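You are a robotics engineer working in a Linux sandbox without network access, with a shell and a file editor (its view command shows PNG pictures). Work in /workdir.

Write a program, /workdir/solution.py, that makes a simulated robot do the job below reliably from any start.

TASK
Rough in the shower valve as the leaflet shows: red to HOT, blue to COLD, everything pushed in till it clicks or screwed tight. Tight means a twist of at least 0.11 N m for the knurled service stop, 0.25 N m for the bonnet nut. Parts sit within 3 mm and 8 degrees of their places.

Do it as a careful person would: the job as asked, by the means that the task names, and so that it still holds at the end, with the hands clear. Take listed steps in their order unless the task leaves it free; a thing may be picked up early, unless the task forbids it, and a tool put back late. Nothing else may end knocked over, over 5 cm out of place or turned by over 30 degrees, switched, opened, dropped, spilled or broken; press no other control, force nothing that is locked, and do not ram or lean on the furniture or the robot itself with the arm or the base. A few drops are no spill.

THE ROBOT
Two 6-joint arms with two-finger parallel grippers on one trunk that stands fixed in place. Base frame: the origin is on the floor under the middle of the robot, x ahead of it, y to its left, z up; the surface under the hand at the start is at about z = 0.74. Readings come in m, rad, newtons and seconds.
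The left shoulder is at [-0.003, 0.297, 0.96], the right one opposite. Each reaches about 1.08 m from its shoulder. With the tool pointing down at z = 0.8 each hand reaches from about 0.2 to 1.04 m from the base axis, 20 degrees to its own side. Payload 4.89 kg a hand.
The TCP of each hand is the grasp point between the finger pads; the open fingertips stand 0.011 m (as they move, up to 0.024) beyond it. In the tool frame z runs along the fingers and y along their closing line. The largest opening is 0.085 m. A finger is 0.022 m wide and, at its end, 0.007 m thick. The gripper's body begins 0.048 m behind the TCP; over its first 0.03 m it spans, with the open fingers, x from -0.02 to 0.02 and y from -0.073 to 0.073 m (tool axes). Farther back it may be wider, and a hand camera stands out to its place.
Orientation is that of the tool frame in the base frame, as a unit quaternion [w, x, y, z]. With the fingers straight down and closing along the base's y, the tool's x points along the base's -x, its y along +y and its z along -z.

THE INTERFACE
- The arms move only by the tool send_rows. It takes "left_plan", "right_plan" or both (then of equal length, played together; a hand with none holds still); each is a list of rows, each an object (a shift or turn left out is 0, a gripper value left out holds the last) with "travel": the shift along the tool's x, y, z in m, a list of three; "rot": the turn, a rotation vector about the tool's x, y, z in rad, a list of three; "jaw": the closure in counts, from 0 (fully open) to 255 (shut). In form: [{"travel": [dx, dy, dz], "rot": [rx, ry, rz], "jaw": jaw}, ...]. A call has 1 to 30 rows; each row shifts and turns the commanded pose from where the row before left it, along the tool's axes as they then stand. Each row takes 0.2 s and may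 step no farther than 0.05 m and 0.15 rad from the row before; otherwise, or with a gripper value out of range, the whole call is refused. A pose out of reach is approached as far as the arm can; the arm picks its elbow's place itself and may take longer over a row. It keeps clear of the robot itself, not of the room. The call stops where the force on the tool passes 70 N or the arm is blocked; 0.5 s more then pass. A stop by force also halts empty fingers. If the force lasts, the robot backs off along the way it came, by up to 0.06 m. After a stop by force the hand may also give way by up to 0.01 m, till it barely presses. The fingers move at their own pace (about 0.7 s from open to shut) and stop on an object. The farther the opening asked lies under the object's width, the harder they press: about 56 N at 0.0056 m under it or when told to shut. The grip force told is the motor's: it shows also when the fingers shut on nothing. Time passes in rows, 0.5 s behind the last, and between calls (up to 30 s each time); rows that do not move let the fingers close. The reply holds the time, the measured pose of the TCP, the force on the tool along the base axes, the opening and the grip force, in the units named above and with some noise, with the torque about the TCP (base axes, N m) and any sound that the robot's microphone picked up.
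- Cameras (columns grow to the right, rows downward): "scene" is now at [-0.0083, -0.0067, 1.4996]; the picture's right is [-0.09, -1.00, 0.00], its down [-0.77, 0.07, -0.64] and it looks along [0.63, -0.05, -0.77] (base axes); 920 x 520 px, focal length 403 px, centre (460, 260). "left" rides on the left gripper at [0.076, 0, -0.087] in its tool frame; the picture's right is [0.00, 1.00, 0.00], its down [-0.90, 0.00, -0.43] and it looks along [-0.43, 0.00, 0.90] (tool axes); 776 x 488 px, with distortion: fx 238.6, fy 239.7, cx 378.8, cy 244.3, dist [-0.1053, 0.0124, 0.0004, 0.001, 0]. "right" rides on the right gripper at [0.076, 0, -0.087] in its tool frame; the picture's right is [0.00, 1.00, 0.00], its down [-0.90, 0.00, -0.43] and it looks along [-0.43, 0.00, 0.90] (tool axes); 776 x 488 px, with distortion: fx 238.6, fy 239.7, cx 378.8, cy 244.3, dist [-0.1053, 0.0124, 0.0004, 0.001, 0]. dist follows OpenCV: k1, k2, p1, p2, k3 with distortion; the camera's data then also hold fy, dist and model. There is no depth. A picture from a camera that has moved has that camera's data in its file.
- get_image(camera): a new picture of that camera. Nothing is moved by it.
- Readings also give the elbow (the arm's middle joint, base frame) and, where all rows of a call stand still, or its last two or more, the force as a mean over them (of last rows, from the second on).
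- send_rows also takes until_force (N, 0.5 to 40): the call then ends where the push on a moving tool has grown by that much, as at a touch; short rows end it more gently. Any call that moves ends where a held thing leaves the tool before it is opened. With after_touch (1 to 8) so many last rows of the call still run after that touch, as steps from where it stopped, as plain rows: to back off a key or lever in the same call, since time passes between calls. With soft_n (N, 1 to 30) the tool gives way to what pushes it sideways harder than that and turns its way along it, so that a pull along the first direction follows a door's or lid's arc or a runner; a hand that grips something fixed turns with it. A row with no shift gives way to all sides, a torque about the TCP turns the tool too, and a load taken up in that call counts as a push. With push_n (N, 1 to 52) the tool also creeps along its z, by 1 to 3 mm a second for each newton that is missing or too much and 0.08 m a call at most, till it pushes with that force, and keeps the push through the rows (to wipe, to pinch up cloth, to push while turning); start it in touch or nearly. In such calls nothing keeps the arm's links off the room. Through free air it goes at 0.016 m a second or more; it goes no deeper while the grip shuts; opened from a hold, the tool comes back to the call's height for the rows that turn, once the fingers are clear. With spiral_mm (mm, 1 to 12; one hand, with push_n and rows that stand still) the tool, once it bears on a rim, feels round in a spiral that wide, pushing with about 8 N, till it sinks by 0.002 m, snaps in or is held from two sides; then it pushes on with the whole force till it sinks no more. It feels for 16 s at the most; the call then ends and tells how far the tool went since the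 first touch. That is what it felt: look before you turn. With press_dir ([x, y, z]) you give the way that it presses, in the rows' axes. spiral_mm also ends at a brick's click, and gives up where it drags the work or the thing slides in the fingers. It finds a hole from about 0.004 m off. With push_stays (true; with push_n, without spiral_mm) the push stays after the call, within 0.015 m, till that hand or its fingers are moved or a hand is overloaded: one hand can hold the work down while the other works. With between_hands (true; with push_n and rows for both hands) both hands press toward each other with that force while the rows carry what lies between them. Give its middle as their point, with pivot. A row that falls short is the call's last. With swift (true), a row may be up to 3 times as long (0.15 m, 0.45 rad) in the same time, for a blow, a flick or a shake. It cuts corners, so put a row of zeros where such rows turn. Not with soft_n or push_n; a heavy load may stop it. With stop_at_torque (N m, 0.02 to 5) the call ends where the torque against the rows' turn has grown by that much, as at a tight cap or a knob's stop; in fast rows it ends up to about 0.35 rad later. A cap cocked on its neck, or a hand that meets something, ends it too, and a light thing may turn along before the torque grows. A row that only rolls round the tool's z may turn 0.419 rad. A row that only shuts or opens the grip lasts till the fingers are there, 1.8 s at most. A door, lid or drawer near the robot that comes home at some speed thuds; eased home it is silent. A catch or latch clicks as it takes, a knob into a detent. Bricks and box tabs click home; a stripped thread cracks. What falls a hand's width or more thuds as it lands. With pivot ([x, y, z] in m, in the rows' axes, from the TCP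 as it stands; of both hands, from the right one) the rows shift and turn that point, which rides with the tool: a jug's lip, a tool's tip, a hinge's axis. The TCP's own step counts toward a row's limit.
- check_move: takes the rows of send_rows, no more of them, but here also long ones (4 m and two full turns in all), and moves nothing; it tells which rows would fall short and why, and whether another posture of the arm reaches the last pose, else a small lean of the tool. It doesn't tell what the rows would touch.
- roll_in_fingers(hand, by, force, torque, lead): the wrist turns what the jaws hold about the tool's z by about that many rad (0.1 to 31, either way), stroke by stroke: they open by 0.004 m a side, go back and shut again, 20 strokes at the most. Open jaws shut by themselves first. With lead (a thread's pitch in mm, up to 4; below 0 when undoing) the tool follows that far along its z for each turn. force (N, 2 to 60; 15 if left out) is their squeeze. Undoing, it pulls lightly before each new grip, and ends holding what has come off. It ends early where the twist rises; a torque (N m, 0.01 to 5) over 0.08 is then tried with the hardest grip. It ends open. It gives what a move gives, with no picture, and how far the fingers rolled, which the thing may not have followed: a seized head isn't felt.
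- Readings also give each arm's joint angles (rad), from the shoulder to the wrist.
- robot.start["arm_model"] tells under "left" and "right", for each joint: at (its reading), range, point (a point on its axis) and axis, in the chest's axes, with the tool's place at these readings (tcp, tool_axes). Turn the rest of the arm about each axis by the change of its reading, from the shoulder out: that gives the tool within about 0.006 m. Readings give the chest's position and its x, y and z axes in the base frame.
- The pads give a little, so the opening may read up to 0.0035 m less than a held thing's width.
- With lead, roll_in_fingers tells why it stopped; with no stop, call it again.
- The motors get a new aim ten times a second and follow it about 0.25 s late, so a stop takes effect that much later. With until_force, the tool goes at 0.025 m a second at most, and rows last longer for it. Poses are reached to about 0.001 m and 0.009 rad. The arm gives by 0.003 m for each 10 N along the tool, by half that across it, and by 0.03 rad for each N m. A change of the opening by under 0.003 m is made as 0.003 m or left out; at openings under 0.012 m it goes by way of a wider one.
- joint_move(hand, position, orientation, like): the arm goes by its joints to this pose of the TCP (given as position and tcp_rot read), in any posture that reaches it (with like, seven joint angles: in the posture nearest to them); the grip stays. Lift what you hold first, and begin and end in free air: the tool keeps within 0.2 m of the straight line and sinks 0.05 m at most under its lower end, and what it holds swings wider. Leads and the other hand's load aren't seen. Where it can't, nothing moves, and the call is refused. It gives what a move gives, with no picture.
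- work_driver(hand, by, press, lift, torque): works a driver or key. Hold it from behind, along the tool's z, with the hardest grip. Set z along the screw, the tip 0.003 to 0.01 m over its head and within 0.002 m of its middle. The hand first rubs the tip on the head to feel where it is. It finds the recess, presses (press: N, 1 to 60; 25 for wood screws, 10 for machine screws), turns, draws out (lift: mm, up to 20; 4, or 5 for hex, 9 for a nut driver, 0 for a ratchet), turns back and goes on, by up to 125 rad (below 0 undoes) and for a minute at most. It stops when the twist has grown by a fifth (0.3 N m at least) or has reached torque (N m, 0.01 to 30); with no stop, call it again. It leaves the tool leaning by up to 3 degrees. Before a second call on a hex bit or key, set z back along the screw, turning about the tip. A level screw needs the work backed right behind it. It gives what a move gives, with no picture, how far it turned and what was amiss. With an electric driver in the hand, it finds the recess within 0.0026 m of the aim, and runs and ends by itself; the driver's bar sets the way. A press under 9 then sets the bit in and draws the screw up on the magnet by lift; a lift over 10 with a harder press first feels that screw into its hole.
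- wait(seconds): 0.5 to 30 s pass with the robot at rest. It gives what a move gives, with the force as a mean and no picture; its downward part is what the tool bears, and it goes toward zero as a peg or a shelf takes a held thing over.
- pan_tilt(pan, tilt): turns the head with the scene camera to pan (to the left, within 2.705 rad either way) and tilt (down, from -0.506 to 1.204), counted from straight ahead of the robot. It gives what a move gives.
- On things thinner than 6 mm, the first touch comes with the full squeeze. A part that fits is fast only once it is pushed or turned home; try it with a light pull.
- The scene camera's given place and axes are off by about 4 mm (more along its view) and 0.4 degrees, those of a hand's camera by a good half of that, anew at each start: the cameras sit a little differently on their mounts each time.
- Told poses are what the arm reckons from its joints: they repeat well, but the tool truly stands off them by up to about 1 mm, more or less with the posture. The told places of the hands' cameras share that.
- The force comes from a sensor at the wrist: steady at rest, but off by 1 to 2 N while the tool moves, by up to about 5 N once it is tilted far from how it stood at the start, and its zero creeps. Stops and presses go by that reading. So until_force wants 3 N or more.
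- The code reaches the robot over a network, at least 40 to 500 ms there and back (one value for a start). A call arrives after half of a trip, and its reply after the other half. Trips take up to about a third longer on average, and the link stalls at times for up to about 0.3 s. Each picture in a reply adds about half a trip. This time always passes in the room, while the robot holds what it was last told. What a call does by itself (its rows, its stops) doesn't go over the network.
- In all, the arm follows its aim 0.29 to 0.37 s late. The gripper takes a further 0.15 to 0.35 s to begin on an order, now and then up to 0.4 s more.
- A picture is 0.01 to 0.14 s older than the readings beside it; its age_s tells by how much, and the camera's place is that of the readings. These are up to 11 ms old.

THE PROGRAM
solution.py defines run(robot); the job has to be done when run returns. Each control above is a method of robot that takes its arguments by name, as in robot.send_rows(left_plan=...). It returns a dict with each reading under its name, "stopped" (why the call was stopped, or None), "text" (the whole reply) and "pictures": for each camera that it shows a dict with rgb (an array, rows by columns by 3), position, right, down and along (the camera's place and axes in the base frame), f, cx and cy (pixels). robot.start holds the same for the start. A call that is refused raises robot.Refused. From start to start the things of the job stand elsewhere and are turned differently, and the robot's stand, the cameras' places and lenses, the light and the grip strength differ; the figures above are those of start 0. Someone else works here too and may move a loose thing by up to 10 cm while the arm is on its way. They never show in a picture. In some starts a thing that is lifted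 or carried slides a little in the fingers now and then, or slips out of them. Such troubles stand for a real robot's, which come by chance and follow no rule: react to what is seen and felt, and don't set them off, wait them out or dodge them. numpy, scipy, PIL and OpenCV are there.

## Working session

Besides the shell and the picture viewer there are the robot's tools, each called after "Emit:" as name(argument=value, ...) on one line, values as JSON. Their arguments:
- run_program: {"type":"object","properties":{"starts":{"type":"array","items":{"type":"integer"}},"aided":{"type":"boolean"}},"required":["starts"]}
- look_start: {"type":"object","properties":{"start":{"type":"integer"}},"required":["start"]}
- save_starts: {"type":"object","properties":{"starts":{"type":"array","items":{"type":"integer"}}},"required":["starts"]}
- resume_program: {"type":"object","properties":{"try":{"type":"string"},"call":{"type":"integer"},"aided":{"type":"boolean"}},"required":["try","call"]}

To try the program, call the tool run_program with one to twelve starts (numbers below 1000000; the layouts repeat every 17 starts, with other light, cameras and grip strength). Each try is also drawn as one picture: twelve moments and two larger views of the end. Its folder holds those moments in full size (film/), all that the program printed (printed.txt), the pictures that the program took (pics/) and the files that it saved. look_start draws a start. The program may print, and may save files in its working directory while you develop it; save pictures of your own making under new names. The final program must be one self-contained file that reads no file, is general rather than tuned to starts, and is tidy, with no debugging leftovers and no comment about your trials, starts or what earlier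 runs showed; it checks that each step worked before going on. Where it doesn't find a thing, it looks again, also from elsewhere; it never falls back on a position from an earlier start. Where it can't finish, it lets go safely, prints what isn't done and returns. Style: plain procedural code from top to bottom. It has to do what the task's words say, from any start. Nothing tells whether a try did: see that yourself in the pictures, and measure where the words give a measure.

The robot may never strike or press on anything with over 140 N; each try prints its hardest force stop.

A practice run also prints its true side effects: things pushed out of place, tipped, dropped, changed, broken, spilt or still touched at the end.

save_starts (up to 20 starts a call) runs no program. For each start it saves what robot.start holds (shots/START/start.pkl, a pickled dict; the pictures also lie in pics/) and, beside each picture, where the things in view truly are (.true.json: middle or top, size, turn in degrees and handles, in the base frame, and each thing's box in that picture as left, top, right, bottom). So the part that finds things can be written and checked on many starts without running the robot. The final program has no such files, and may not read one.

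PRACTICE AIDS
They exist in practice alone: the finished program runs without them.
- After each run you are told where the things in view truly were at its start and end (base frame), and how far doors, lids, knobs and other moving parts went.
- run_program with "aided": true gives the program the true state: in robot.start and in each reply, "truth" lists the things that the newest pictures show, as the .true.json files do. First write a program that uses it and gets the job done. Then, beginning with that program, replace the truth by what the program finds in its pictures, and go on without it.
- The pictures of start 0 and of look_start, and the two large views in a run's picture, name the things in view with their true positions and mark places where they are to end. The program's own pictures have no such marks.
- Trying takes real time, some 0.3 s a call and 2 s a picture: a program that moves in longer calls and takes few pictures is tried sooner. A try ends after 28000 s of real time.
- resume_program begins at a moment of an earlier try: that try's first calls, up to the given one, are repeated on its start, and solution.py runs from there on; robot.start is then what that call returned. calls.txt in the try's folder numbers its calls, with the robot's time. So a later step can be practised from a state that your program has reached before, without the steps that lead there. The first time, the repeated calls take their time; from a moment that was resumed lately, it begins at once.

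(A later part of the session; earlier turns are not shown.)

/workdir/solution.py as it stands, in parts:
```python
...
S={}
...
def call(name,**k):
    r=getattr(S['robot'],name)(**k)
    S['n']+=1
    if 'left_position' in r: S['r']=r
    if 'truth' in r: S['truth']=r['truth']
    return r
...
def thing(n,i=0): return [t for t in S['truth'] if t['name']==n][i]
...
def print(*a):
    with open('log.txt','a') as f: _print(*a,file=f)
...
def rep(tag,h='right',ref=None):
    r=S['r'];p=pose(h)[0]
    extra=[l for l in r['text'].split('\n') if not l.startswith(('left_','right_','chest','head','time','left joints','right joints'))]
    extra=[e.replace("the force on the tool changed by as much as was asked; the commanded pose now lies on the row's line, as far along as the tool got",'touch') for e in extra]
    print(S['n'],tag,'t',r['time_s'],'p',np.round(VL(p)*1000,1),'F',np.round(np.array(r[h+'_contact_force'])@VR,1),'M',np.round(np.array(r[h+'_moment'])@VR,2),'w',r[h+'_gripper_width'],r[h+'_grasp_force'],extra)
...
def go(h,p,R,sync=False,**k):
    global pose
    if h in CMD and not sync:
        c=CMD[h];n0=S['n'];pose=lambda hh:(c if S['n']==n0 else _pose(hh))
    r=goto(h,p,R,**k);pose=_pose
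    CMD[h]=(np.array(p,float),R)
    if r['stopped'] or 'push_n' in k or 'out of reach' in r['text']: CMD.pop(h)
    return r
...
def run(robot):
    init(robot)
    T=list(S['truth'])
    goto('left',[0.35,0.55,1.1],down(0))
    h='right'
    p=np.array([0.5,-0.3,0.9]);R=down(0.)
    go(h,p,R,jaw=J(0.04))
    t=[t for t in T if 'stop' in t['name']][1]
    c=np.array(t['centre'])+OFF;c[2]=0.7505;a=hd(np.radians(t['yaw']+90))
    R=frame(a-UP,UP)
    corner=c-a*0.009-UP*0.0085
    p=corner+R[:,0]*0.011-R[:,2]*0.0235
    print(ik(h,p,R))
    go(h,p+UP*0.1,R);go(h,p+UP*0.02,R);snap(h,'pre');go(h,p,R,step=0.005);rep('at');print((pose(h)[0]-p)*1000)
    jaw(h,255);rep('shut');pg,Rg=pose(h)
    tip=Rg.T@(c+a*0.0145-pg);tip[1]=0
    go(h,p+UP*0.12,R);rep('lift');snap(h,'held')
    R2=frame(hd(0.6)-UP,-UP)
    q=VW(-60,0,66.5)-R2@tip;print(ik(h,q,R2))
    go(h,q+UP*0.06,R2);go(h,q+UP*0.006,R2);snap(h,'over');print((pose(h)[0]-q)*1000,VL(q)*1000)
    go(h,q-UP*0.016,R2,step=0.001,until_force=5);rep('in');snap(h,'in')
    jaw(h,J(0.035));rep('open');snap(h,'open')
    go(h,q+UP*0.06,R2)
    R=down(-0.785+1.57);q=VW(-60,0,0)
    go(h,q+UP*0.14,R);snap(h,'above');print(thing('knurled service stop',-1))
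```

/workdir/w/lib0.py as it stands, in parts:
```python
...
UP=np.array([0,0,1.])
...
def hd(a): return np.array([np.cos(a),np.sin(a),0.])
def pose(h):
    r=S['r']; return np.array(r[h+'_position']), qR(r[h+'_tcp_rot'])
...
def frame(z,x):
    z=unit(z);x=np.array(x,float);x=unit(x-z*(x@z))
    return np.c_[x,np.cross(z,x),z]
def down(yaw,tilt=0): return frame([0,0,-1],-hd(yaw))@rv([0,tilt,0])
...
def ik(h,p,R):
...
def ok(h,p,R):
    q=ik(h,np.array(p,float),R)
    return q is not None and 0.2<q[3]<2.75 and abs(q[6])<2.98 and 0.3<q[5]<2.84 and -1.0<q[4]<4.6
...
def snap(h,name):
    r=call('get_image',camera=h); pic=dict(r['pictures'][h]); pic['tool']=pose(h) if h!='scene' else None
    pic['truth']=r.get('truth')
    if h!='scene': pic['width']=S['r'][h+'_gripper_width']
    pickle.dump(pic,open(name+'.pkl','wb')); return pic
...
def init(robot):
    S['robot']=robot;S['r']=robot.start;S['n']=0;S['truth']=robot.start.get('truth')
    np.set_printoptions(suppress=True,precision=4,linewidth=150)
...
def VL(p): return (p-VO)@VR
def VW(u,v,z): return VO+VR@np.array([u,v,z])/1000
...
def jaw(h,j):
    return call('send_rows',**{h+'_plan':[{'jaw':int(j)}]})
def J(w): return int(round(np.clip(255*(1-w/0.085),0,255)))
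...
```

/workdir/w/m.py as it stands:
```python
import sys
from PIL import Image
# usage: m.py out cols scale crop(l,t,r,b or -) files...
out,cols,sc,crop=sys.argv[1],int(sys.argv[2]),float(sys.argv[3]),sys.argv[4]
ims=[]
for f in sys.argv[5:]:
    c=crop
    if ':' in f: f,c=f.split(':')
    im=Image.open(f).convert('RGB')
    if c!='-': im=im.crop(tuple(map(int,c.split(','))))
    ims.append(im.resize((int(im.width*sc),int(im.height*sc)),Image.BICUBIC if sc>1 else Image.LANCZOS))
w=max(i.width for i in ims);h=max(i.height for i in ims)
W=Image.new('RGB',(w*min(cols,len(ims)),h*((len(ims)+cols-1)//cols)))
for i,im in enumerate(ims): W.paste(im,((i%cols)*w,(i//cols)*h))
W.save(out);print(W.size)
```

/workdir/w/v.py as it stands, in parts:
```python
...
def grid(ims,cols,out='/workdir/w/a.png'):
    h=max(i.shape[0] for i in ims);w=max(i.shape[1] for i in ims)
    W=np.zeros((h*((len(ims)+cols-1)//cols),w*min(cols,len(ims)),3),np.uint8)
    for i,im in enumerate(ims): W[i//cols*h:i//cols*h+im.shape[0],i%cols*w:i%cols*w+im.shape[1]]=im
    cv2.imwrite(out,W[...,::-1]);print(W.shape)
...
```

Emit:
run_program(starts=[0], aided=true)

```text
start 0: the program ran to its end; ended at 29 s after 19 calls; force stops 0; side effects: none; picture: runs/005_start0/film.png
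truly, at the start (base frame, m): valve cartridge middle [0.81, -0.219, 0.78], turned -3.0 degrees; red supply tail middle [0.709, 0.124, 0.748], turned 157.0 degrees; red test cap middle [0.756, 0.225, 0.752], turned 102.0 degrees; knurled service stop middle [0.379, -0.323, 0.751], turned -46.0 degrees; blue supply tail middle [0.538, -0.214, 0.748], turned -77.0 degrees; blue test cap middle [0.396, -0.219, 0.752], turned -21.0 degrees; knurled service stop middle [0.502, -0.314, 0.751], turned 16.0 degrees; copper riser middle [0.576, -0.4, 0.748], turned 45.0 degrees; blanking plug middle [0.413, -0.119, 0.752], turned -111.0 degrees; bonnet nut middle [0.631, 0.062, 0.748], turned -56.0 degrees; limit ring middle [0.487, -0.089, 0.748], turned -177.0 degrees; plaster guard middle [0.909, -0.064, 0.768], turned 120.0 degrees; drilled block middle [0.598, -0.3, 0.75], turned -135.0 degrees; leaflet middle [0.86, -0.393, 0.873], turned -139.0 degrees
truly, at the end (base frame, m): valve cartridge middle [0.81, -0.219, 0.78], turned -3.0 degrees; red supply tail middle [0.709, 0.124, 0.748], turned 157.0 degrees; red test cap middle [0.756, 0.225, 0.752], turned 102.0 degrees; knurled service stop middle [0.379, -0.323, 0.751], turned -46.0 degrees; blue supply tail middle [0.538, -0.214, 0.748], turned -77.0 degrees; blue test cap middle [0.396, -0.219, 0.752], turned -21.0 degrees; knurled service stop middle [0.624, -0.128, 0.815], turned -146.0 degrees; copper riser middle [0.576, -0.4, 0.748], turned 45.0 degrees; blanking plug middle [0.413, -0.119, 0.752], turned -111.0 degrees; bonnet nut middle [0.631, 0.062, 0.748], turned -56.0 degrees; limit ring middle [0.487, -0.089, 0.748], turned -177.0 degrees; plaster guard middle [0.909, -0.064, 0.768], turned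 120.0 degrees; drilled block middle [0.598, -0.3, 0.75], turned -135.0 degrees; leaflet middle [0.86, -0.393, 0.873], turned -139.0 degrees
```

```bash
cd /workdir; D=$(ls -d runs/*|tail -1); cat $D/log.txt; python3 w/m.py w/a.png 3 1.5 240,130,520,370 $(ls $D/pics/*right.png|tail -n +2)
```

```text
[-0.4254  0.5001  0.      2.126   2.0513  1.0019  0.6937]
6 at t 11.5 p [-286.   -58.1   26.4] F [ 1.6  0.4 -1.2] M [0.1  0.06 0.12] w 0.0403 0.0 []
[-0.017  -0.3522  0.0048]
7 shut t 13.0 p [-286.   -57.9   26.5] F [ 0.9  0.5 -1.3] M [0.08 0.01 0.06] w 0.0288 55.7 []
8 lift t 14.3 p [-286.2  -58.4  147. ] F [ 1.5  0.5 -2.5] M [0.14 0.01 0.09] w 0.0288 56.0 []
[ 0.1163  0.5767  0.      2.2468  3.5481  1.2357 -0.3557]
[-0.4071 -0.4283  5.6058] [-75.638    2.9188  99.0942]
13 in t 23.4 p [-75.9   2.6  96. ] F [-0.4  0.8 -0.2] M [-0.12 -0.18 -0.1 ] w 0.0288 55.7 ['stopped in row 12 (right hand): touch']
15 open t 25.0 p [-75.9   2.6  96. ] F [-0.4  1.1 -0.4] M [-0.12 -0.13 -0.12] w 0.0347 0.1 []
{'name': 'knurled service stop', 'centre': [0.624, -0.128, 0.815], 'size': [0.021, 0.021, 0.029], 'yaw': -146.0, 'tilt': 76, 'foot_top_z': [0.801, 0.829]}
(1260, 720)
```

View /workdir/w/a.png

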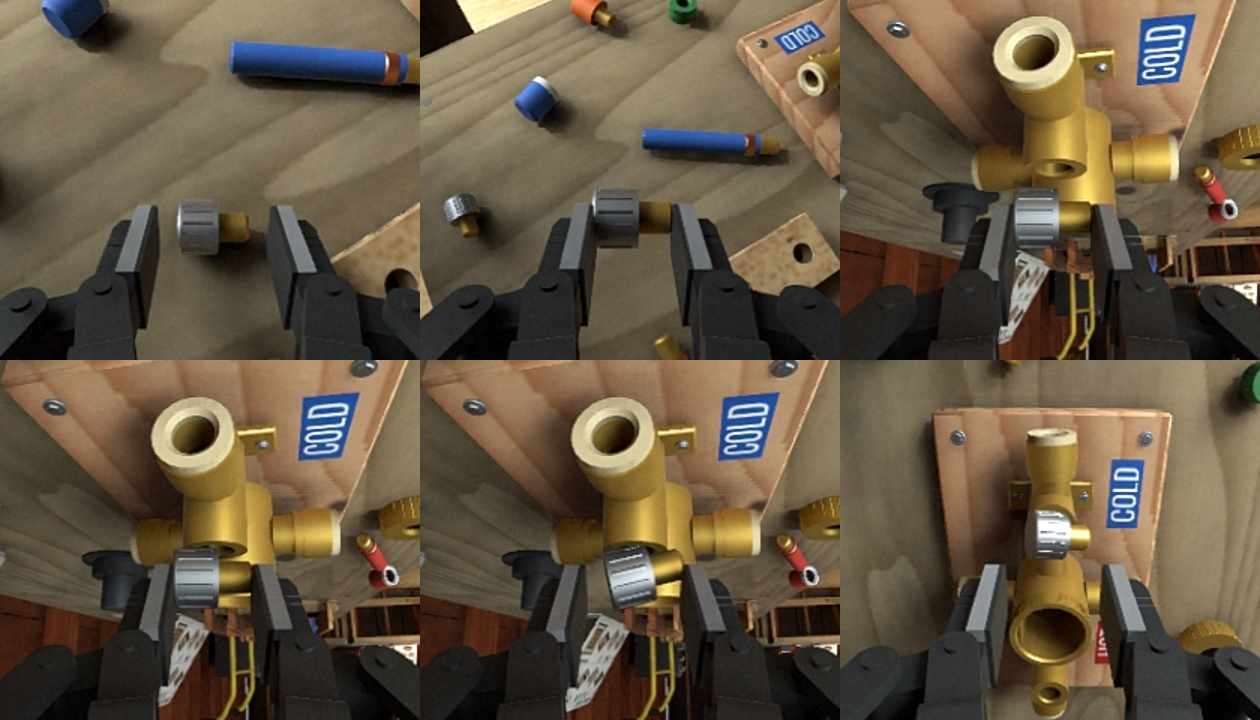

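```bash
cd /workdir
sed -i "s/a=hd(np.radians(t\['yaw'\]+90))/a=hd(np.radians(t['yaw']))/" solution.py; cat >> solution.py <<'E'
    def stop(): 
        call('get_image',camera=h); print([t for t in S['truth'] if 'stop' in t['name'] and t['centre'][2]>0.76])
    top=thing('knurled service stop',-1)['foot_top_z'][1]
    q[2]=top-0.012+0.023
    go(h,q,R,step=0.01);rep('over')
    call('roll_in_fingers',hand=h,by=6,force=20,torque=0.15,lead=1.5);rep('roll');stop()
    call('roll_in_fingers',hand=h,by=30,force=20,torque=0.15,lead=1.5);rep('roll');stop()
E
```

```text
(no output)
```

Emit:
run_program(starts=[0], aided=true)

```text
start 0: the program ran to its end; ended at 63 s after 24 calls; force stops 0; side effects: none; picture: runs/006_start0/film.png
truly, at the start (base frame, m): valve cartridge middle [0.81, -0.219, 0.78], turned -3.0 degrees; red supply tail middle [0.709, 0.124, 0.748], turned 157.0 degrees; red test cap middle [0.756, 0.225, 0.752], turned 102.0 degrees; knurled service stop middle [0.379, -0.323, 0.751], turned -46.0 degrees; blue supply tail middle [0.538, -0.214, 0.748], turned -77.0 degrees; blue test cap middle [0.396, -0.219, 0.752], turned -21.0 degrees; knurled service stop middle [0.502, -0.314, 0.751], turned 16.0 degrees; copper riser middle [0.576, -0.4, 0.748], turned 45.0 degrees; blanking plug middle [0.413, -0.119, 0.752], turned -111.0 degrees; bonnet nut middle [0.631, 0.062, 0.748], turned -56.0 degrees; limit ring middle [0.487, -0.089, 0.748], turned -177.0 degrees; plaster guard middle [0.909, -0.064, 0.768], turned 120.0 degrees; drilled block middle [0.598, -0.3, 0.75], turned -135.0 degrees; leaflet middle [0.86, -0.393, 0.873], turned -139.0 degrees
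truly, at the end (base frame, m): valve cartridge middle [0.81, -0.219, 0.78], turned -3.0 degrees; red supply tail middle [0.709, 0.124, 0.748], turned 157.0 degrees; red test cap middle [0.756, 0.225, 0.752], turned 102.0 degrees; knurled service stop middle [0.379, -0.323, 0.751], turned -46.0 degrees; blue supply tail middle [0.538, -0.214, 0.748], turned -77.0 degrees; blue test cap middle [0.396, -0.219, 0.752], turned -21.0 degrees; knurled service stop middle [0.502, -0.314, 0.751], turned 16.0 degrees; copper riser middle [0.576, -0.4, 0.748], turned 45.0 degrees; blanking plug middle [0.413, -0.119, 0.752], turned -111.0 degrees; bonnet nut middle [0.631, 0.062, 0.748], turned -56.0 degrees; limit ring middle [0.487, -0.089, 0.748], turned -177.0 degrees; plaster guard middle [0.909, -0.064, 0.768], turned 120.0 degrees; drilled block middle [0.598, -0.3, 0.75], turned -135.0 degrees; leaflet middle [0.86, -0.393, 0.873], turned -139.0 degrees
```

```bash
cd /workdir; D=$(ls -d runs/*|tail -1); cat $D/log.txt; python3 w/m.py w/a.png 4 1.5 280,170,480,350 $(ls $D/pics/*right.png|tail -n +2)
```

```text
[-0.3283  0.9137  0.      2.7197  4.3209  1.1553  2.6847]
6 goto err [ 0.3 -0.5 19.8] [ 0.0048 -0.0034 -0.001 ] 13.2
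6 at t 13.2 p [-292.9  -34.2   46.2] F [-0.9  1.3 -0.7] M [-0.2  -0.22 -0.09] w 0.0403 0.0 ["right hand out of reach, approached as far as the arm can: row 2 (row 2: the arm would meet the robot's body; short by 0.004 m and 0.0 rad)"]
[ 0.3478 -0.483  19.8048]
7 shut t 14.7 p [-292.9  -34.1   46.2] F [-0.6  1.2 -1. ] M [-0.19 -0.21 -0.09] w 0.0 41.6 []
8 lift t 16.1 p [-293.4  -32.6  146.1] F [-1.   1.4 -0.5] M [-0.18 -0.18 -0.12] w 0.0 41.5 []
[ 0.094   0.5572  0.      2.3029  3.5788  1.221  -0.3734]
[ 0.4389 -0.6138  5.9442] [-94.9879   6.5304  98.8558]
13 in t 28.9 p [-95.1   5.9  81.9] F [-0.2  1.1 -0.4] M [-0.11 -0.11 -0.11] w 0.0 41.3 []
15 open t 30.6 p [-95.1   5.9  82. ] F [-0.1  1.2 -0.7] M [-0.13 -0.15 -0.13] w 0.0347 0.0 []
{'name': 'knurled service stop', 'centre': [0.502, -0.314, 0.751], 'size': [0.021, 0.021, 0.029], 'yaw': 16.0, 'tilt': 90, 'foot_top_z': [0.74, 0.761]}
20 goto err [ 0.5 -0.3 12. ] [ 0.0026 -0.0011  0.0054] 37.3
20 over t 37.3 p [-59.9  -0.5  44. ] F [-7.4  2.3 28.8] M [ 0.27  0.34 -0.01] w 0.0357 4.5 []
21 roll t 50.1 p [-60.7   0.2  45.2] F [ 0.1 -0.1 -0.1] M [ 0.01  0.02 -0.01] w 0.0381 0.1 ['fingers rolled: 0.0', 'strokes: 2', 'stopped: the twist at the wrist rose to the torque asked for']
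[]
23 roll t 62.8 p [-60.7   0.2  45.2] F [0.4 0.  0.4] M [-0.    0.07  0.  ] w 0.0381 0.1 ['fingers rolled: 0.0', 'strokes: 2', 'stopped: the twist at the wrist rose to the torque asked for']
[]
(1200, 540)
```

View /workdir/w/a.png

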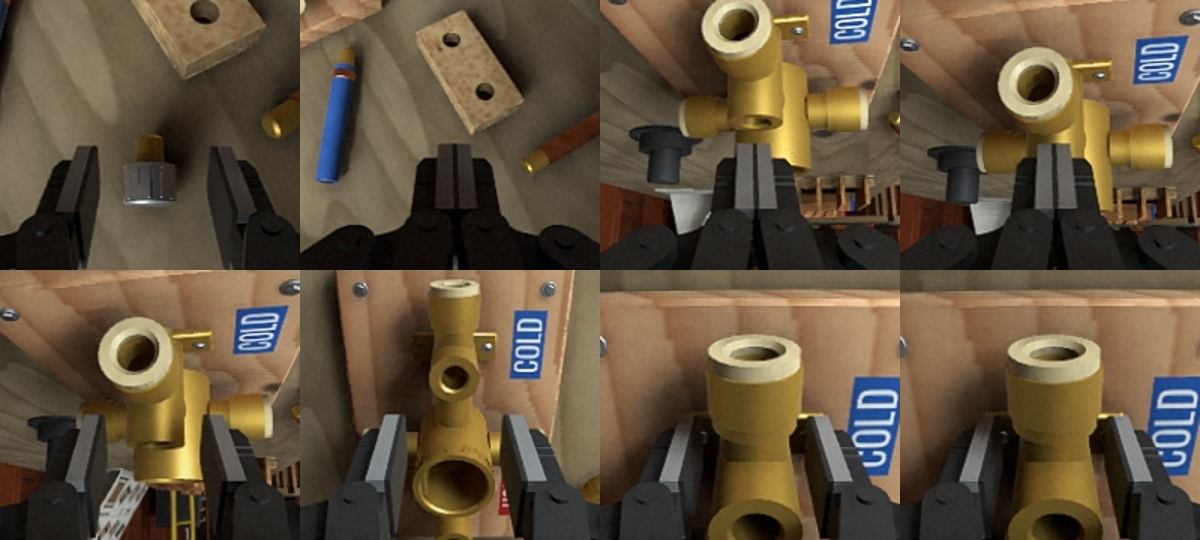

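```bash
cd /workdir; cat >> w/lib0.py <<'E'
def use(h):
    global VO,OFF
    OFF=np.array([-0.0007,-0.0008,0]) if h=='right' else np.zeros(3)
    VO=np.array([0.6683,-0.0883,0.74])+OFF
    o='left' if h=='right' else 'right'
    p=pose(o)[0]
    if p[0]>0.4:
        go(o,[p[0],p[1],max(p[2],1.0)],pose(o)[1]);go(o,[0.35,0.55*(1 if o=='left' else -1),1.1],down(0))
def see(h,n):
    call('get_image',camera=h)
    print('   ',[(n,np.round(VL(np.array(t['centre'])+OFF)*1000,1),t['yaw'],t['tilt'],t['foot_top_z']) for t in S['truth'] if n in t['name'] and t['centre'][2]>0.765])
def pick(h,p,R,w):
    assert ok(h,p,R),ik(h,p,R)
    go(h,[p[0],p[1],0.93],R,jaw=J(w));go(h,p+UP*0.02,R);go(h,p,R,step=0.005)
    assert np.linalg.norm(pose(h)[0]-p)<0.002
    pg,Rg=pose(h)
    jaw(h,255);rep('shut',h);go(h,[p[0],p[1],0.93],R);return pg,Rg
def steps(h,q,R,d,n,mm=1,fmax=50):
    for i in range(1,n+1):
        r=go(h,q+d*i*mm/1000,R,swift=False);F=np.array(r[h+'_contact_force'])
        ex=[l for l in r['text'].split('\n') if not l.startswith(('left','right','chest','head','time'))]
        if np.linalg.norm(F)>3.5 or ex: print('     ',i*mm,np.round((pose(h)[0]-q)@VR*1000,1),np.round(F@VR),ex)
        if np.linalg.norm(F)>fmax: break
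E
cat w/lib0.py > solution.py; cat >> solution.py <<'E'
def run(robot):
    init(robot)
    T=list(S['truth']);th=lambda n,i=0:[t for t in T if n in t['name']][i]
    h='left';use(h)
    t=th('stop',1)
    c=np.array(t['centre'])+OFF;c[2]=0.7505;a=hd(np.radians(t['yaw']))
    R=frame(a-UP,UP)
    corner=c-a*0.009-UP*0.0085
    p=corner+R[:,0]*0.011-R[:,2]*0.0235
    pg,Rg=pick(h,p,R,0.04)
    tip=Rg.T@(c+a*0.0145-pg);tip[1]=0
    R2=frame(hd(-0.3)-UP,-UP)
    q=VW(-60,0,66.5)-R2@tip;print(ik(h,q,R2))
    go(h,q+UP*0.08,R2);go(h,q+UP*0.004,R2);see(h,'stop');print((pose(h)[0]-q)*1000,VL(q)*1000)
    steps(h,q,R2,-UP,14,1,12);see(h,'stop')
    jaw(h,J(0.035));rep('open',h);see(h,'stop')
    go(h,q+UP*0.06,R2)
    R=down(-0.785+1.57);q=VW(-60,0,0)
    go(h,q+UP*0.14,R);see(h,'stop')
    top=thing('knurled service stop',-1)['foot_top_z'][1];assert top>0.82
    q[2]=top-0.011+0.023
    go(h,q,R,step=0.01);rep('over',h)
    call('roll_in_fingers',hand=h,by=6,force=20,torque=0.15,lead=1.5);rep('roll',h);see(h,'stop')
    call('roll_in_fingers',hand=h,by=30,force=20,torque=0.15,lead=1.5);rep('roll',h);see(h,'stop')
    go(h,q+UP*0.1,pose(h)[1],sync=True)
    h='right';use(h)
    t=th('cartridge');c=np.array(t['centre'])+OFF;c[2]=0.74
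    y=np.radians(t['yaw']);R=down(y+1.2)
    pg,Rg=pick(h,c+UP*(0.043+0.023),R,0.045)
    R2=down(np.radians(45-180)+1.2);q=VW(0,0,77)-R2@(Rg.T@(c-pg))
    go(h,q+UP*0.05,R2);go(h,q+UP*0.003,R2);see(h,'cart')
    steps(h,q,R2,-UP,30,2,48);see(h,'cart')
    p=pose(h)[0];go(h,p,R2);jaw(h,J(0.05));go(h,p+UP*0.08,R2);see(h,'cart');rep('done',h)
E
```

```text
(no output)
```

Emit:
run_program(starts=[0], aided=true)

```text
start 0: the program ran to its end; ended at 175 s after 79 calls; force stops 0; side effects: none; picture: runs/007_start0/film.png
truly, at the start (base frame, m): valve cartridge middle [0.81, -0.219, 0.78], turned -3.0 degrees; red supply tail middle [0.709, 0.124, 0.748], turned 157.0 degrees; red test cap middle [0.756, 0.225, 0.752], turned 102.0 degrees; knurled service stop middle [0.379, -0.323, 0.751], turned -46.0 degrees; blue supply tail middle [0.538, -0.214, 0.748], turned -77.0 degrees; blue test cap middle [0.396, -0.219, 0.752], turned -21.0 degrees; knurled service stop middle [0.502, -0.314, 0.751], turned 16.0 degrees; copper riser middle [0.576, -0.4, 0.748], turned 45.0 degrees; blanking plug middle [0.413, -0.119, 0.752], turned -111.0 degrees; bonnet nut middle [0.631, 0.062, 0.748], turned -56.0 degrees; limit ring middle [0.487, -0.089, 0.748], turned -177.0 degrees; plaster guard middle [0.909, -0.064, 0.768], turned 120.0 degrees; drilled block middle [0.598, -0.3, 0.75], turned -135.0 degrees; leaflet middle [0.86, -0.393, 0.873], turned -139.0 degrees
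truly, at the end (base frame, m): valve cartridge middle [0.667, -0.087, 0.82], turned -135.0 degrees; red supply tail middle [0.709, 0.124, 0.748], turned 157.0 degrees; red test cap middle [0.756, 0.225, 0.752], turned 102.0 degrees; knurled service stop middle [0.379, -0.323, 0.751], turned -46.0 degrees; blue supply tail middle [0.538, -0.214, 0.748], turned -77.0 degrees; blue test cap middle [0.396, -0.219, 0.752], turned -21.0 degrees; knurled service stop middle [0.626, -0.131, 0.809], turned 171.0 degrees; copper riser middle [0.576, -0.4, 0.748], turned 45.0 degrees; blanking plug middle [0.413, -0.119, 0.752], turned -111.0 degrees; bonnet nut middle [0.631, 0.062, 0.748], turned -56.0 degrees; limit ring middle [0.487, -0.089, 0.748], turned -177.0 degrees; plaster guard middle [0.909, -0.064, 0.768], turned 120.0 degrees; drilled block middle [0.598, -0.3, 0.75], turned -135.0 degrees; leaflet middle [0.86, -0.393, 0.873], turned -139.0 degrees
```

```bash
cd /workdir; D=$(ls -d runs/*|tail -1); cat $D/log.txt; python3 w/m.py w/a.png 5 1.3 280,170,480,350 $(ls $D/pics/*t.png|tail -n +3)
```

```text
6 shut t 13.2 p [-292.6  -33.4   26.8] F [-0.9 -0.5  3.1] M [0.25 0.15 0.17] w 0.0211 56.0 []
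[0.6928 0.8018 0.     1.6959 3.2435 1.8449 0.285 ]
    [('stop', array([-59.4,   0.4,  84. ]), 164.0, 0, [0.809, 0.838])]
[-0.0048  0.2467  3.6138] [-67.5     14.1882  98.7862]
      8 [-0.3 -0.  -7.3] [-1. -1.  5.] []
      9 [-0.3 -0.  -7.3] [-1. -1.  7.] []
      10 [-0.4  0.  -7.3] [-1. -0.  9.] []
      11 [-0.4  0.  -7.4] [-1. -0. 11.] []
      12 [-0.4  0.  -7.4] [-1.  0. 12.] []
    [('stop', array([-60.1,  -0.3,  73. ]), 163.0, 0, [0.798, 0.827])]
24 open t 35.1 p [-67.9  14.2  91.3] F [-1.6 -0.4  2.3] M [ 0.3  -0.05  0.22] w 0.0347 0.1 []
    [('stop', array([-60.1,  -0.3,  73. ]), 163.0, 0, [0.798, 0.827])]
    [('stop', array([-60.1,  -0.3,  73. ]), 163.0, 0, [0.798, 0.827])]
29 over t 41.4 p [-60.1   0.7  99. ] F [-0.3 -0.3  0.6] M [ 0.03 -0.03  0.01] w 0.0347 0.0 []
30 roll t 61.6 p [-60.1  -0.1  98.2] F [-0.1 -1.   0.5] M [ 0.13 -0.02  0.01] w 0.0319 0.1 ['fingers rolled: 6.004', 'strokes: 3']
    [('stop', array([-60.1,  -0.3,  71. ]), 180.0, 0, [0.797, 0.826])]
32 roll t 120.7 p [-60.    0.   95.5] F [-0.1 -0.8  0.2] M [ 0.11 -0.01 -0.01] w 0.0319 0.1 ['fingers rolled: 12.409', 'strokes: 6', 'stopped: the twist at the wrist rose to the torque asked for']
    [('stop', array([-60.1,  -0.3,  69. ]), 171.0, 0, [0.794, 0.823])]
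40 shut t 136.2 p [   8.4 -192.    66.8] F [ 0.7 -0.3  0.1] M [0.01 0.09 0.01] w 0.0236 55.9 []
    [('cart', array([ -0. ,   0.4, 121. ]), -135.0, 1, [0.821, 0.901])]
      10 [ 0.2  0.9 -6.3] [-1.  0.  7.] []
      12 [ 0.2  0.9 -6.3] [-2.  0. 12.] []
      14 [ 0.3  1.  -6.7] [-2.  1. 15.] []
      16 [ 0.5  1.1 -6.8] [-3.  2. 20.] []
      18 [ 0.5  1.1 -6.8] [-2.  4. 24.] []
      20 [ 0.5  1.1 -7. ] [-3.  5. 28.] []
      22 [  0.5   1.1 -13.6] [-1.  2. 17.] []
      24 [  0.5   1.1 -14. ] [-2.  2. 20.] []
      26 [  0.6   1.  -16.1] [-2.  2. 20.] []
      28 [  0.4   0.9 -17.4] [-2.  2. 21.] []
      30 [  0.4   0.9 -20. ] [-3.  3. 20.] []
      32 [  0.2   1.1 -21.9] [-4.  3. 21.] []
      34 [  0.3   1.  -23.7] [-2.  4. 21.] []
      36 [  0.5   1.  -25.7] [-3.  4. 21.] []
      38 [  0.5   0.9 -27.8] [-2.  4. 21.] []
      40 [  0.6   1.  -30. ] [-2.  3. 20.] []
      42 [  0.5   1.  -32.2] [-3.  3. 22.] []
      44 [  0.5   1.1 -33.3] [-3.  4. 22.] []
      46 [  0.4   0.9 -35.8] [-3.  4. 21.] []
      48 [  0.6   1.1 -37.2] [-3.  4. 22.] []
      50 [  0.6   1.1 -37.3] [-4.  4. 26.] []
      52 [  0.7   1.2 -37.3] [-5.  5. 30.] []
      54 [  0.7   1.3 -37.3] [-6.  5. 34.] []
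      56 [  0.7   1.3 -37.4] [-7.  6. 39.] []
      58 [  0.8   1.5 -37.5] [-8.  7. 43.] []
      60 [  0.9   1.5 -39.2] [-8.  6. 44.] []
    [('cart', array([-0. ,  1.8, 80. ]), -135.0, 0, [0.78, 0.86])]
    [('cart', array([-0. ,  1.8, 80. ]), -135.0, 0, [0.78, 0.86])]
79 done t 175.2 p [  1.4   0.8 184.7] F [ 0.1 -0.4 -0.3] M [0.07 0.04 0.  ] w 0.0505 0.1 []
(1300, 468)
```

View /workdir/w/a.png

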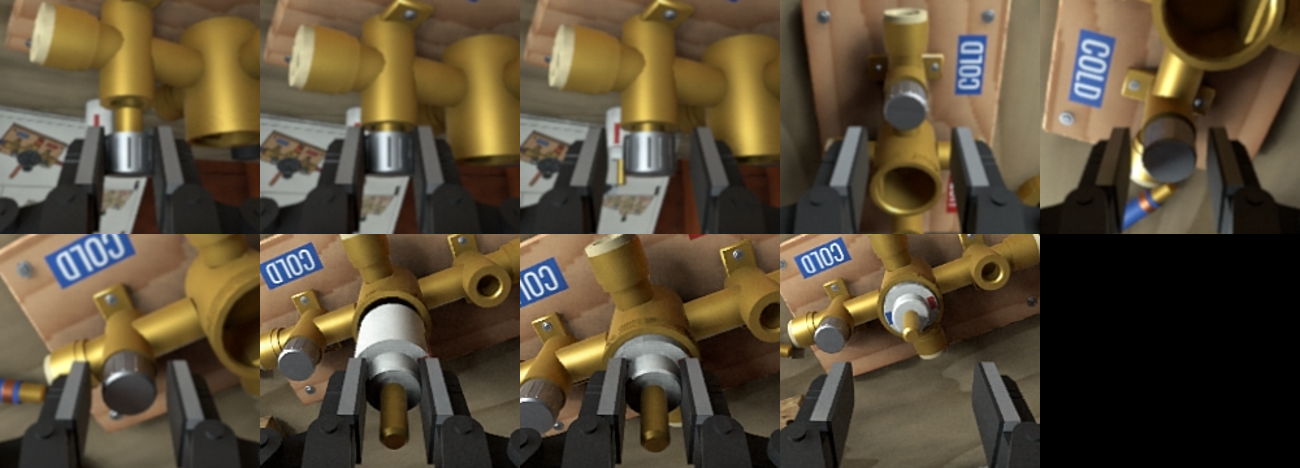

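```bash
cd /workdir; python3 - <<'E'
s=open('w/lib0.py').read()
s=s.replace("ex=[l for l in r['text'].split('\\n') if not l.startswith(('left','right','chest','head','time'))]","ex=[l for l in r['text'].split('\\n') if not l.startswith(('left_','right_','chest','head pan','time','left joints','right joints'))]")
s=s.replace("if np.linalg.norm(F)>3.5 or ex: print('     ',i*mm,np.round((pose(h)[0]-q)@VR*1000,1),np.round(F@VR),ex)","if np.linalg.norm(F)>2.5 or ex: out.append(f\"{(pose(h)[0]-q)@d*1000:.1f}:{-F@d:.0f}/{np.linalg.norm(F-d*(F@d)):.0f}\"+(str(ex) if ex else ''))")
s=s.replace("def steps(h,q,R,d,n,mm=1,fmax=50):\n","def steps(h,q,R,d,n,mm=1,fmax=50):\n    out=[]\n")
s+="    print('     ',' '.join(out));rep('end',h)\n"
s+='''def relax(h,R,w):
    p=pose(h)[0];go(h,p,R);jaw(h,J(w));go(h,[p[0],p[1],0.93],R)
'''
open('w/lib0.py','w').write(s)
E
cat w/lib0.py > solution.py; cat >> solution.py <<'E'
import json
def run(robot):
    init(robot);call('wait',seconds=0.5)
    T=[{'name':n,'centre':c,'yaw':y} for n,c,y in [('red supply',[0.709,0.124,0.748],157),('red test',[0.756,0.225,0.752],102),('blue supply',[0.5377,-0.2144,0.7477],-77),('blue test',[0.396,-0.219,0.752],-21),('riser',[0.576,-0.3995,0.748],45),('plug',[0.413,-0.119,0.7516],-111),('nut',[0.631,0.062,0.748],0),('ring',[0.487,-0.0893,0.748],0),('guard',[0.909,-0.064,0.768],0)]]
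    th=lambda n,i=0:[t for t in T if n in t['name']][i]
    h='right';use(h)
    def upright(n,tipz,w,z0,R,R2):
        c=np.array(th(n)['centre'])+OFF;c[2]=0.74
        pg,Rg=pick(h,c+UP*tipz-R[:,2]*0.022,R,w)
        q=VW(0,0,z0)-R2@(Rg.T@(c-pg))
        go(h,[q[0],q[1],0.95],R2);go(h,q+UP*0.003,R2,step=0.01);see(h,n);return q
    R=down(0.785)
    q=upright('nut',0.005,0.065,98,R,R);steps(h,q,R,-UP,20,2,10);see(h,'nut')
    go(h,pose(h)[0],R)
    call('roll_in_fingers',hand=h,by=30,force=20,torque=0.35,lead=1.5);rep('roll',h);see(h,'nut')
    go(h,pose(h)[0]+UP*0.1,pose(h)[1],sync=True)
    q=upright('ring',0.005,0.04,120,R,R);steps(h,q,R,-UP,25,2,40);relax(h,R,0.04);see(h,'ring')
    def lying(n,L,s,w,mouth,d,nn):
        t=th(n);c=np.array(t['centre'])+OFF;a=hd(np.radians(t['yaw']+90));tipw=c+a*L/2
        for sg in (-1,1):
            R=frame(-UP,a*sg);R2=frame(-UP,d*sg);p=tipw-a*s;p[2]=0.74+0.026
            if ok(h,p,R) and ok(h,mouth-d*s+UP*0.02,R2):break
        pg,Rg=pick(h,p,R,w);tip=Rg.T@(tipw-pg);tip[1]=0
        q=mouth-R2@tip
        go(h,q-d*0.01+UP*0.1,R2);go(h,q-d*0.01,R2);see(h,n)
        steps(h,q-d*0.002,R2,d,nn,2,45);see(h,n);relax(h,R2,w);see(h,n)
    lying('blue supply',0.106,0.05,0.035,VW(-102,0,42),VR[:,0],16)
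    lying('blue test',0.028,0.014,0.04,VW(-192,0,42),VR[:,0],16)
    lying('plug',0.04,0.03,0.04,VW(0,56,42),-VR[:,1],16)
    lying('riser',0.113,0.05,0.035,VW(0,-56,42),VR[:,1],16)
    R=down(0.3,0.25)
    q=upright('guard',0.04,0.055,90,R,R);steps(h,q,R,-UP,22,2,42);relax(h,R,0.06);see(h,'guard')
E
```

```text
(no output)
```

Emit:
resume_program(try="007_start0", call=79, aided=true)

```text
start 0: the program crashed; ended at 454 s after 181 calls; force stops 0; side effects: none; picture: runs/008_start0/film.png
truly, at the start (base frame, m): valve cartridge middle [0.81, -0.219, 0.78], turned -3.0 degrees; red supply tail middle [0.709, 0.124, 0.748], turned 157.0 degrees; red test cap middle [0.756, 0.225, 0.752], turned 102.0 degrees; knurled service stop middle [0.379, -0.323, 0.751], turned -46.0 degrees; blue supply tail middle [0.538, -0.214, 0.748], turned -77.0 degrees; blue test cap middle [0.396, -0.219, 0.752], turned -21.0 degrees; knurled service stop middle [0.502, -0.314, 0.751], turned 16.0 degrees; copper riser middle [0.576, -0.4, 0.748], turned 45.0 degrees; blanking plug middle [0.413, -0.119, 0.752], turned -111.0 degrees; bonnet nut middle [0.631, 0.062, 0.748], turned -56.0 degrees; limit ring middle [0.487, -0.089, 0.748], turned -177.0 degrees; plaster guard middle [0.909, -0.064, 0.768], turned 120.0 degrees; drilled block middle [0.598, -0.3, 0.75], turned -135.0 degrees; leaflet middle [0.86, -0.393, 0.873], turned -139.0 degrees
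truly, at the end (base frame, m): valve cartridge middle [0.667, -0.087, 0.82], turned -135.0 degrees; red supply tail middle [0.709, 0.124, 0.748], turned 157.0 degrees; red test cap middle [0.756, 0.225, 0.752], turned 102.0 degrees; knurled service stop middle [0.379, -0.323, 0.751], turned -46.0 degrees; blue supply tail middle [0.57, -0.187, 0.782], turned -45.0 degrees; blue test cap middle [0.535, -0.222, 0.782], turned -45.0 degrees; knurled service stop middle [0.626, -0.131, 0.809], turned 171.0 degrees; copper riser middle [0.737, -0.157, 0.782], turned 45.0 degrees; blanking plug middle [0.626, -0.046, 0.782], turned -135.0 degrees; bonnet nut middle [0.668, -0.088, 0.818], turned -54.0 degrees; limit ring middle [0.669, -0.088, 0.842], turned -176.0 degrees; plaster guard middle [0.909, -0.064, 0.768], turned 120.0 degrees; drilled block middle [0.598, -0.3, 0.75], turned -135.0 degrees; leaflet middle [0.86, -0.393, 0.873], turned -139.0 degrees
Traceback (most recent call last):
  File "solution.py", line 166, in run
    q=upright('guard',0.04,0.055,90,R,R);steps(h,q,R,-UP,22,2,42);relax(h,R,0.06);see(h,'guard')
  File "solution.py", line 143, in upright
    pg,Rg=pick(h,c+UP*tipz-R[:,2]*0.022,R,w)
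          ~~~~^^^^^^^^^^^^^^^^^^^^^^^^^^^^^^
  File "solution.py", line 120, in pick
    assert ok(h,p,R),ik(h,p,R)
           ~~^^^^^^^
AssertionError: None
```

```bash
cd /workdir; D=$(ls -d runs/*|tail -1); cat $D/log.txt; python3 w/m.py w/a.png 7 0.8 250,100,510,400 $(ls $D/pics/*t.png|tail -n 19)
```

```text
5 shut t 185.9 p [ 79.6 132.7  26.8] F [0.3 0.1 0.6] M [-0.01  0.04  0.01] w 0.0539 55.1 []
    [('nut', array([  0.7,  -0.3, 109. ]), -56.0, 0, [0.84, 0.857])]
      23.0:3/1 23.0:8/2 23.0:12/3
23 end t 205.3 p [ -0.6   0.1 101.5] F [-2.5  0.8 11.8] M [ 0.06  0.1  -0.01] w 0.0539 54.2 []
    [('nut', array([-0. ,  0.4, 83. ]), -56.0, 0, [0.814, 0.831])]
26 roll t 279.9 p [ 0.4 -0.2 97.7] F [ 0.4 -0.5  0.1] M [0.06 0.06 0.  ] w 0.0676 0.1 ['fingers rolled: 17.907', 'strokes: 8', 'stopped: the twist at the wrist rose to the torque asked for']
    [('nut', array([-0. ,  0.4, 78. ]), -54.0, 0, [0.81, 0.827])]
32 shut t 290.5 p [-128.5  127.9   27. ] F [ 0.4 -0.5  0.5] M [0.07 0.06 0.  ] w 0.0239 55.4 []
    [('ring', array([ -0. ,   0.4, 131. ]), -176.0, 0, [0.863, 0.879])]
      2.3:4/1 7.1:1/3 8.8:1/4 11.2:2/4 13.4:2/4 15.2:2/4 17.0:2/4 18.8:2/4 21.3:2/3 23.0:2/4 24.7:2/3 24.8:6/2 24.8:10/2 24.9:14/1 25.0:18/2 25.1:22/3 25.9:25/5['heard: snap'] 26.0:29/5 26.1:33/6 27.1:35/6 28.5:35/5 31.1:35/5 32.0:38/5
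61 end t 319.9 p [  2.1  -0.1 114.8] F [-4.8 -1.3 37.9] M [ 0.11  0.18 -0.06] w 0.0239 56.0 []
    [('ring', array([  0.7,  -0.3, 102. ]), -176.0, 0, [0.834, 0.85])]
69 shut t 330.3 p [-178.7    2.3   26.3] F [-0.2 -0.6  0.7] M [ 0.1  -0.01  0.  ] w 0.0155 55.8 []
    [('blue supply', array([-164.8,    1. ,   42. ]), -45.0, 90, [0.774, 0.79])]
      16.4:3/2 16.8:10/2 17.7:13/4['heard: snap'] 17.8:21/5 17.9:28/6 18.1:31/7 18.5:38/6 19.6:41/6
89 end t 350.4 p [-134.6    0.1   60.2] F [-40.8  -1.7   5.4] M [0.06 0.69 0.04] w 0.0152 55.7 []
    [('blue supply', array([-139.3,   -0.4,   42. ]), -45.0, 90, [0.774, 0.79])]
    [('blue supply', array([-139.3,   -0.4,   42. ]), -45.0, 90, [0.774, 0.79])]
98 shut t 361.2 p [-284.8  101.4   27.2] F [ 0.5 -0.8  0.5] M [0.12 0.08 0.01] w 0.0239 55.0 []
    [('blue test', array([-215.7,    0.9,   43. ]), -45.0, 90, [0.77, 0.795])]
      18.6:4/2 18.9:10/3 18.9:14/3 19.1:22/3 19.9:26/5['heard: snap'] 20.0:30/5 20.2:38/7
118 end t 381.4 p [-186.9    0.2   56.8] F [-37.5  -5.1   5. ] M [-0.01  0.36  0.03] w 0.0239 55.5 []
    [('blue test', array([-188.1,    0.3,   42. ]), -45.0, 89, [0.769, 0.794])]
    [('blue test', array([-188.8,   -0.4,   42. ]), -45.0, 90, [0.77, 0.794])]
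127 shut t 392.8 p [-205.9  168.8   27. ] F [ 0.1 -0.1  0.9] M [0.03 0.03 0.01] w 0.0232 55.8 []
    [('plug', array([-0.1, 86.7, 43. ]), -135.0, 90, [0.771, 0.794])]
      6.2:3/2 7.3:7/0 8.1:9/0 11.7:6/2 12.4:10/0 12.9:13/2 13.7:18/1 14.3:22/1 14.7:25/2 18.3:22/1['heard: snap'] 18.2:26/1 18.3:32/2 18.5:36/2
147 end t 413.1 p [ 0.4 70.4 57.3] F [ 1.7 36.   1.5] M [ 0.3   0.09 -0.01] w 0.0232 55.7 []
    [('plug', array([-0.1, 59.8, 42. ]), -135.0, 89, [0.77, 0.794])]
    [('plug', array([-0.1, 59.8, 42. ]), -135.0, 90, [0.77, 0.794])]
156 shut t 427.8 p [-285.5 -147.6   27. ] F [ 0.6 -0.5  0.5] M [0.03 0.14 0.  ] w 0.0152 55.2 []
    [('riser', array([  -1.3, -122.6,   43. ]), 45.0, 90, [0.775, 0.792])]
      5.7:1/2 7.8:2/4 11.8:2/4 13.9:2/4 16.5:0/4 17.0:3/3 17.2:8/2 17.5:12/3 18.6:15/6['heard: snap'] 18.6:21/6 18.7:26/9 18.8:29/8 19.2:34/10
176 end t 449.7 p [  0.4 -87.8  61.1] F [  6.5 -33.7  -7.7] M [-0.45 -0.07  0.1 ] w 0.0152 56.1 []
    [('riser', array([  0.1, -97.2,  43. ]), 45.0, 89, [0.774, 0.792])]
    [('riser', array([  0.1, -97.2,  42. ]), 45.0, 90, [0.774, 0.79])]
(1456, 720)
```

View /workdir/w/a.png

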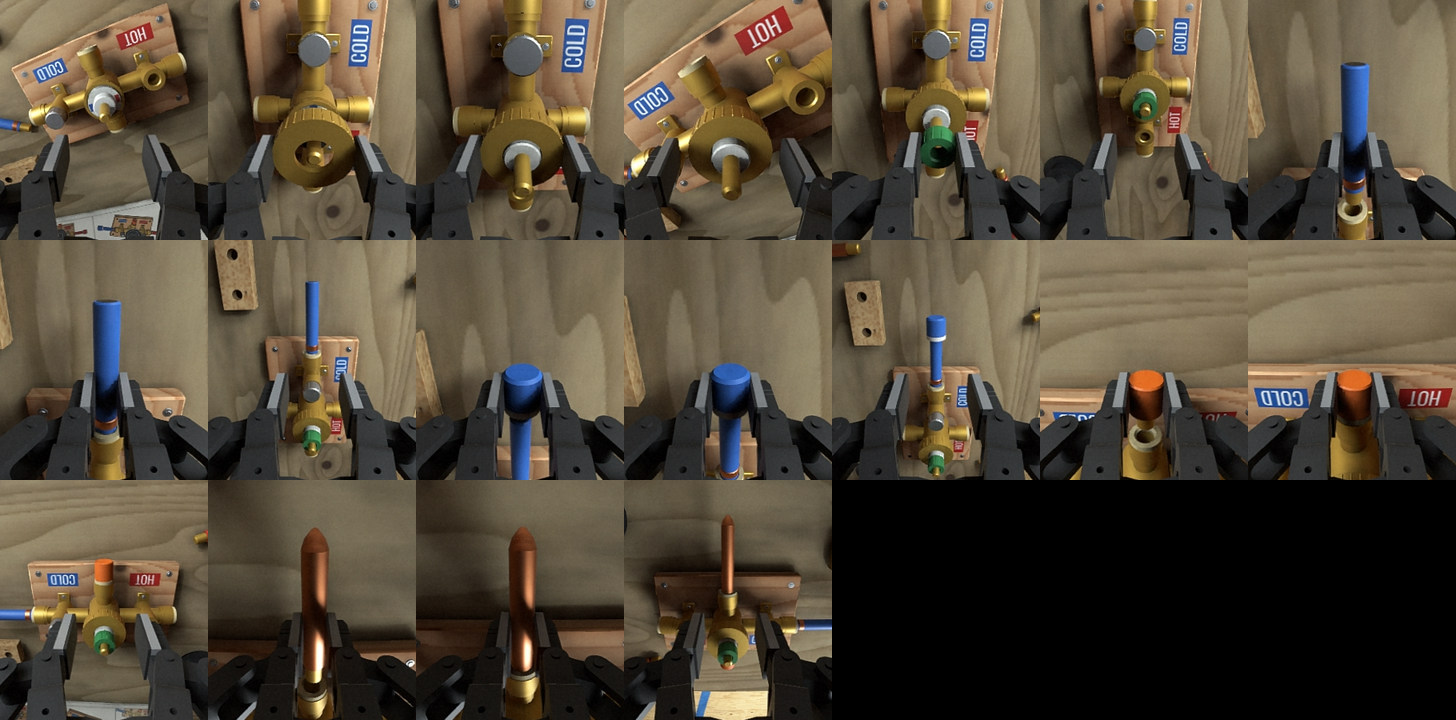

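```bash
cd /workdir
sed -n 30,38p runs/007_start0/calls.txt
cat w/lib0.py > solution.py; cat >> solution.py <<'E'
def run(robot):
    init(robot);call('wait',seconds=0.5)
    h='right';use(h)
    y=np.radians(-3);c=np.array([0.81,-0.219,0.74])+OFF+hd(y+1.57)*0.00175
    R=down(y+1.2)
    pg,Rg=pick(h,c+UP*(0.043+0.023),R,0.045)
    R2=down(np.radians(45-180)+1.2);q=VW(0,0,77)-R2@(Rg.T@(c-pg))
    go(h,q+UP*0.05,R2);go(h,q+UP*0.003,R2);see(h,'cart')
    steps(h,q,R2,-UP,30,2,35);see(h,'cart');relax(h,R2,0.05)
    R=down(0.785);jaw(h,255);q=VW(0,0,120+23.5);go(h,q+UP*0.03,R);go(h,q,R);steps(h,q,R,-UP,15,3,58);go(h,q+UP*0.06,R);jaw(h,0);see(h,'cart')
    def upright(n,c,tipz,w,z0,R,R2):
        c=np.array(c)+OFF;c[2]=0.74
        pg,Rg=pick(h,c+UP*tipz-R[:,2]*0.022,R,w)
        q=VW(0,0,z0)-R2@(Rg.T@(c-pg))
        go(h,[q[0],q[1],0.96],R2);go(h,q+UP*0.003,R2,step=0.01);see(h,n);return q
    q=upright('nut',[0.631,0.062,0.748],0.005,0.065,80,R,R);go(h,q-UP*0.012,R,step=0.002,until_force=8);rep('nut',h)
    call('roll_in_fingers',hand=h,by=30,force=20,torque=0.35,lead=1.5);rep('roll',h);see(h,'nut')
    jaw(h,255)
    for i in range(3):
        call('send_rows',right_plan=[{'rot':[0,0,0.02]},{},{},{}]);rep('twist',h)
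    call('send_rows',right_plan=[{'rot':[0,0,-0.02]}]);jaw(h,40)
    go(h,pose(h)[0]+UP*0.1,pose(h)[1],sync=True)
    q=upright('ring',[0.487,-0.0893,0.748],0.005,0.04,120,R,R)
    go(h,q+[0.003,0,0.002],R)
    call('send_rows',right_plan=[{}]*3,push_n=30,spiral_mm=5);rep('spiral',h)
    relax(h,R,0.04);see(h,'ring')
    R=down(0.5,0.4)
    q=upright('guard',[0.909,-0.064,0.768],0.04,0.055,100,R,R);steps(h,q,R,-UP,30,2,42);relax(h,R,0.06);see(h,'guard')
E
```

```text
30 61.6 s roll_in_fingers
31 61.8 s get_image
32 120.7 s roll_in_fingers
33 120.8 s get_image
34 122.3 s send_rows
35 123.4 s send_rows
36 127.7 s send_rows
37 131.4 s send_rows
38 132.8 s send_rows
```

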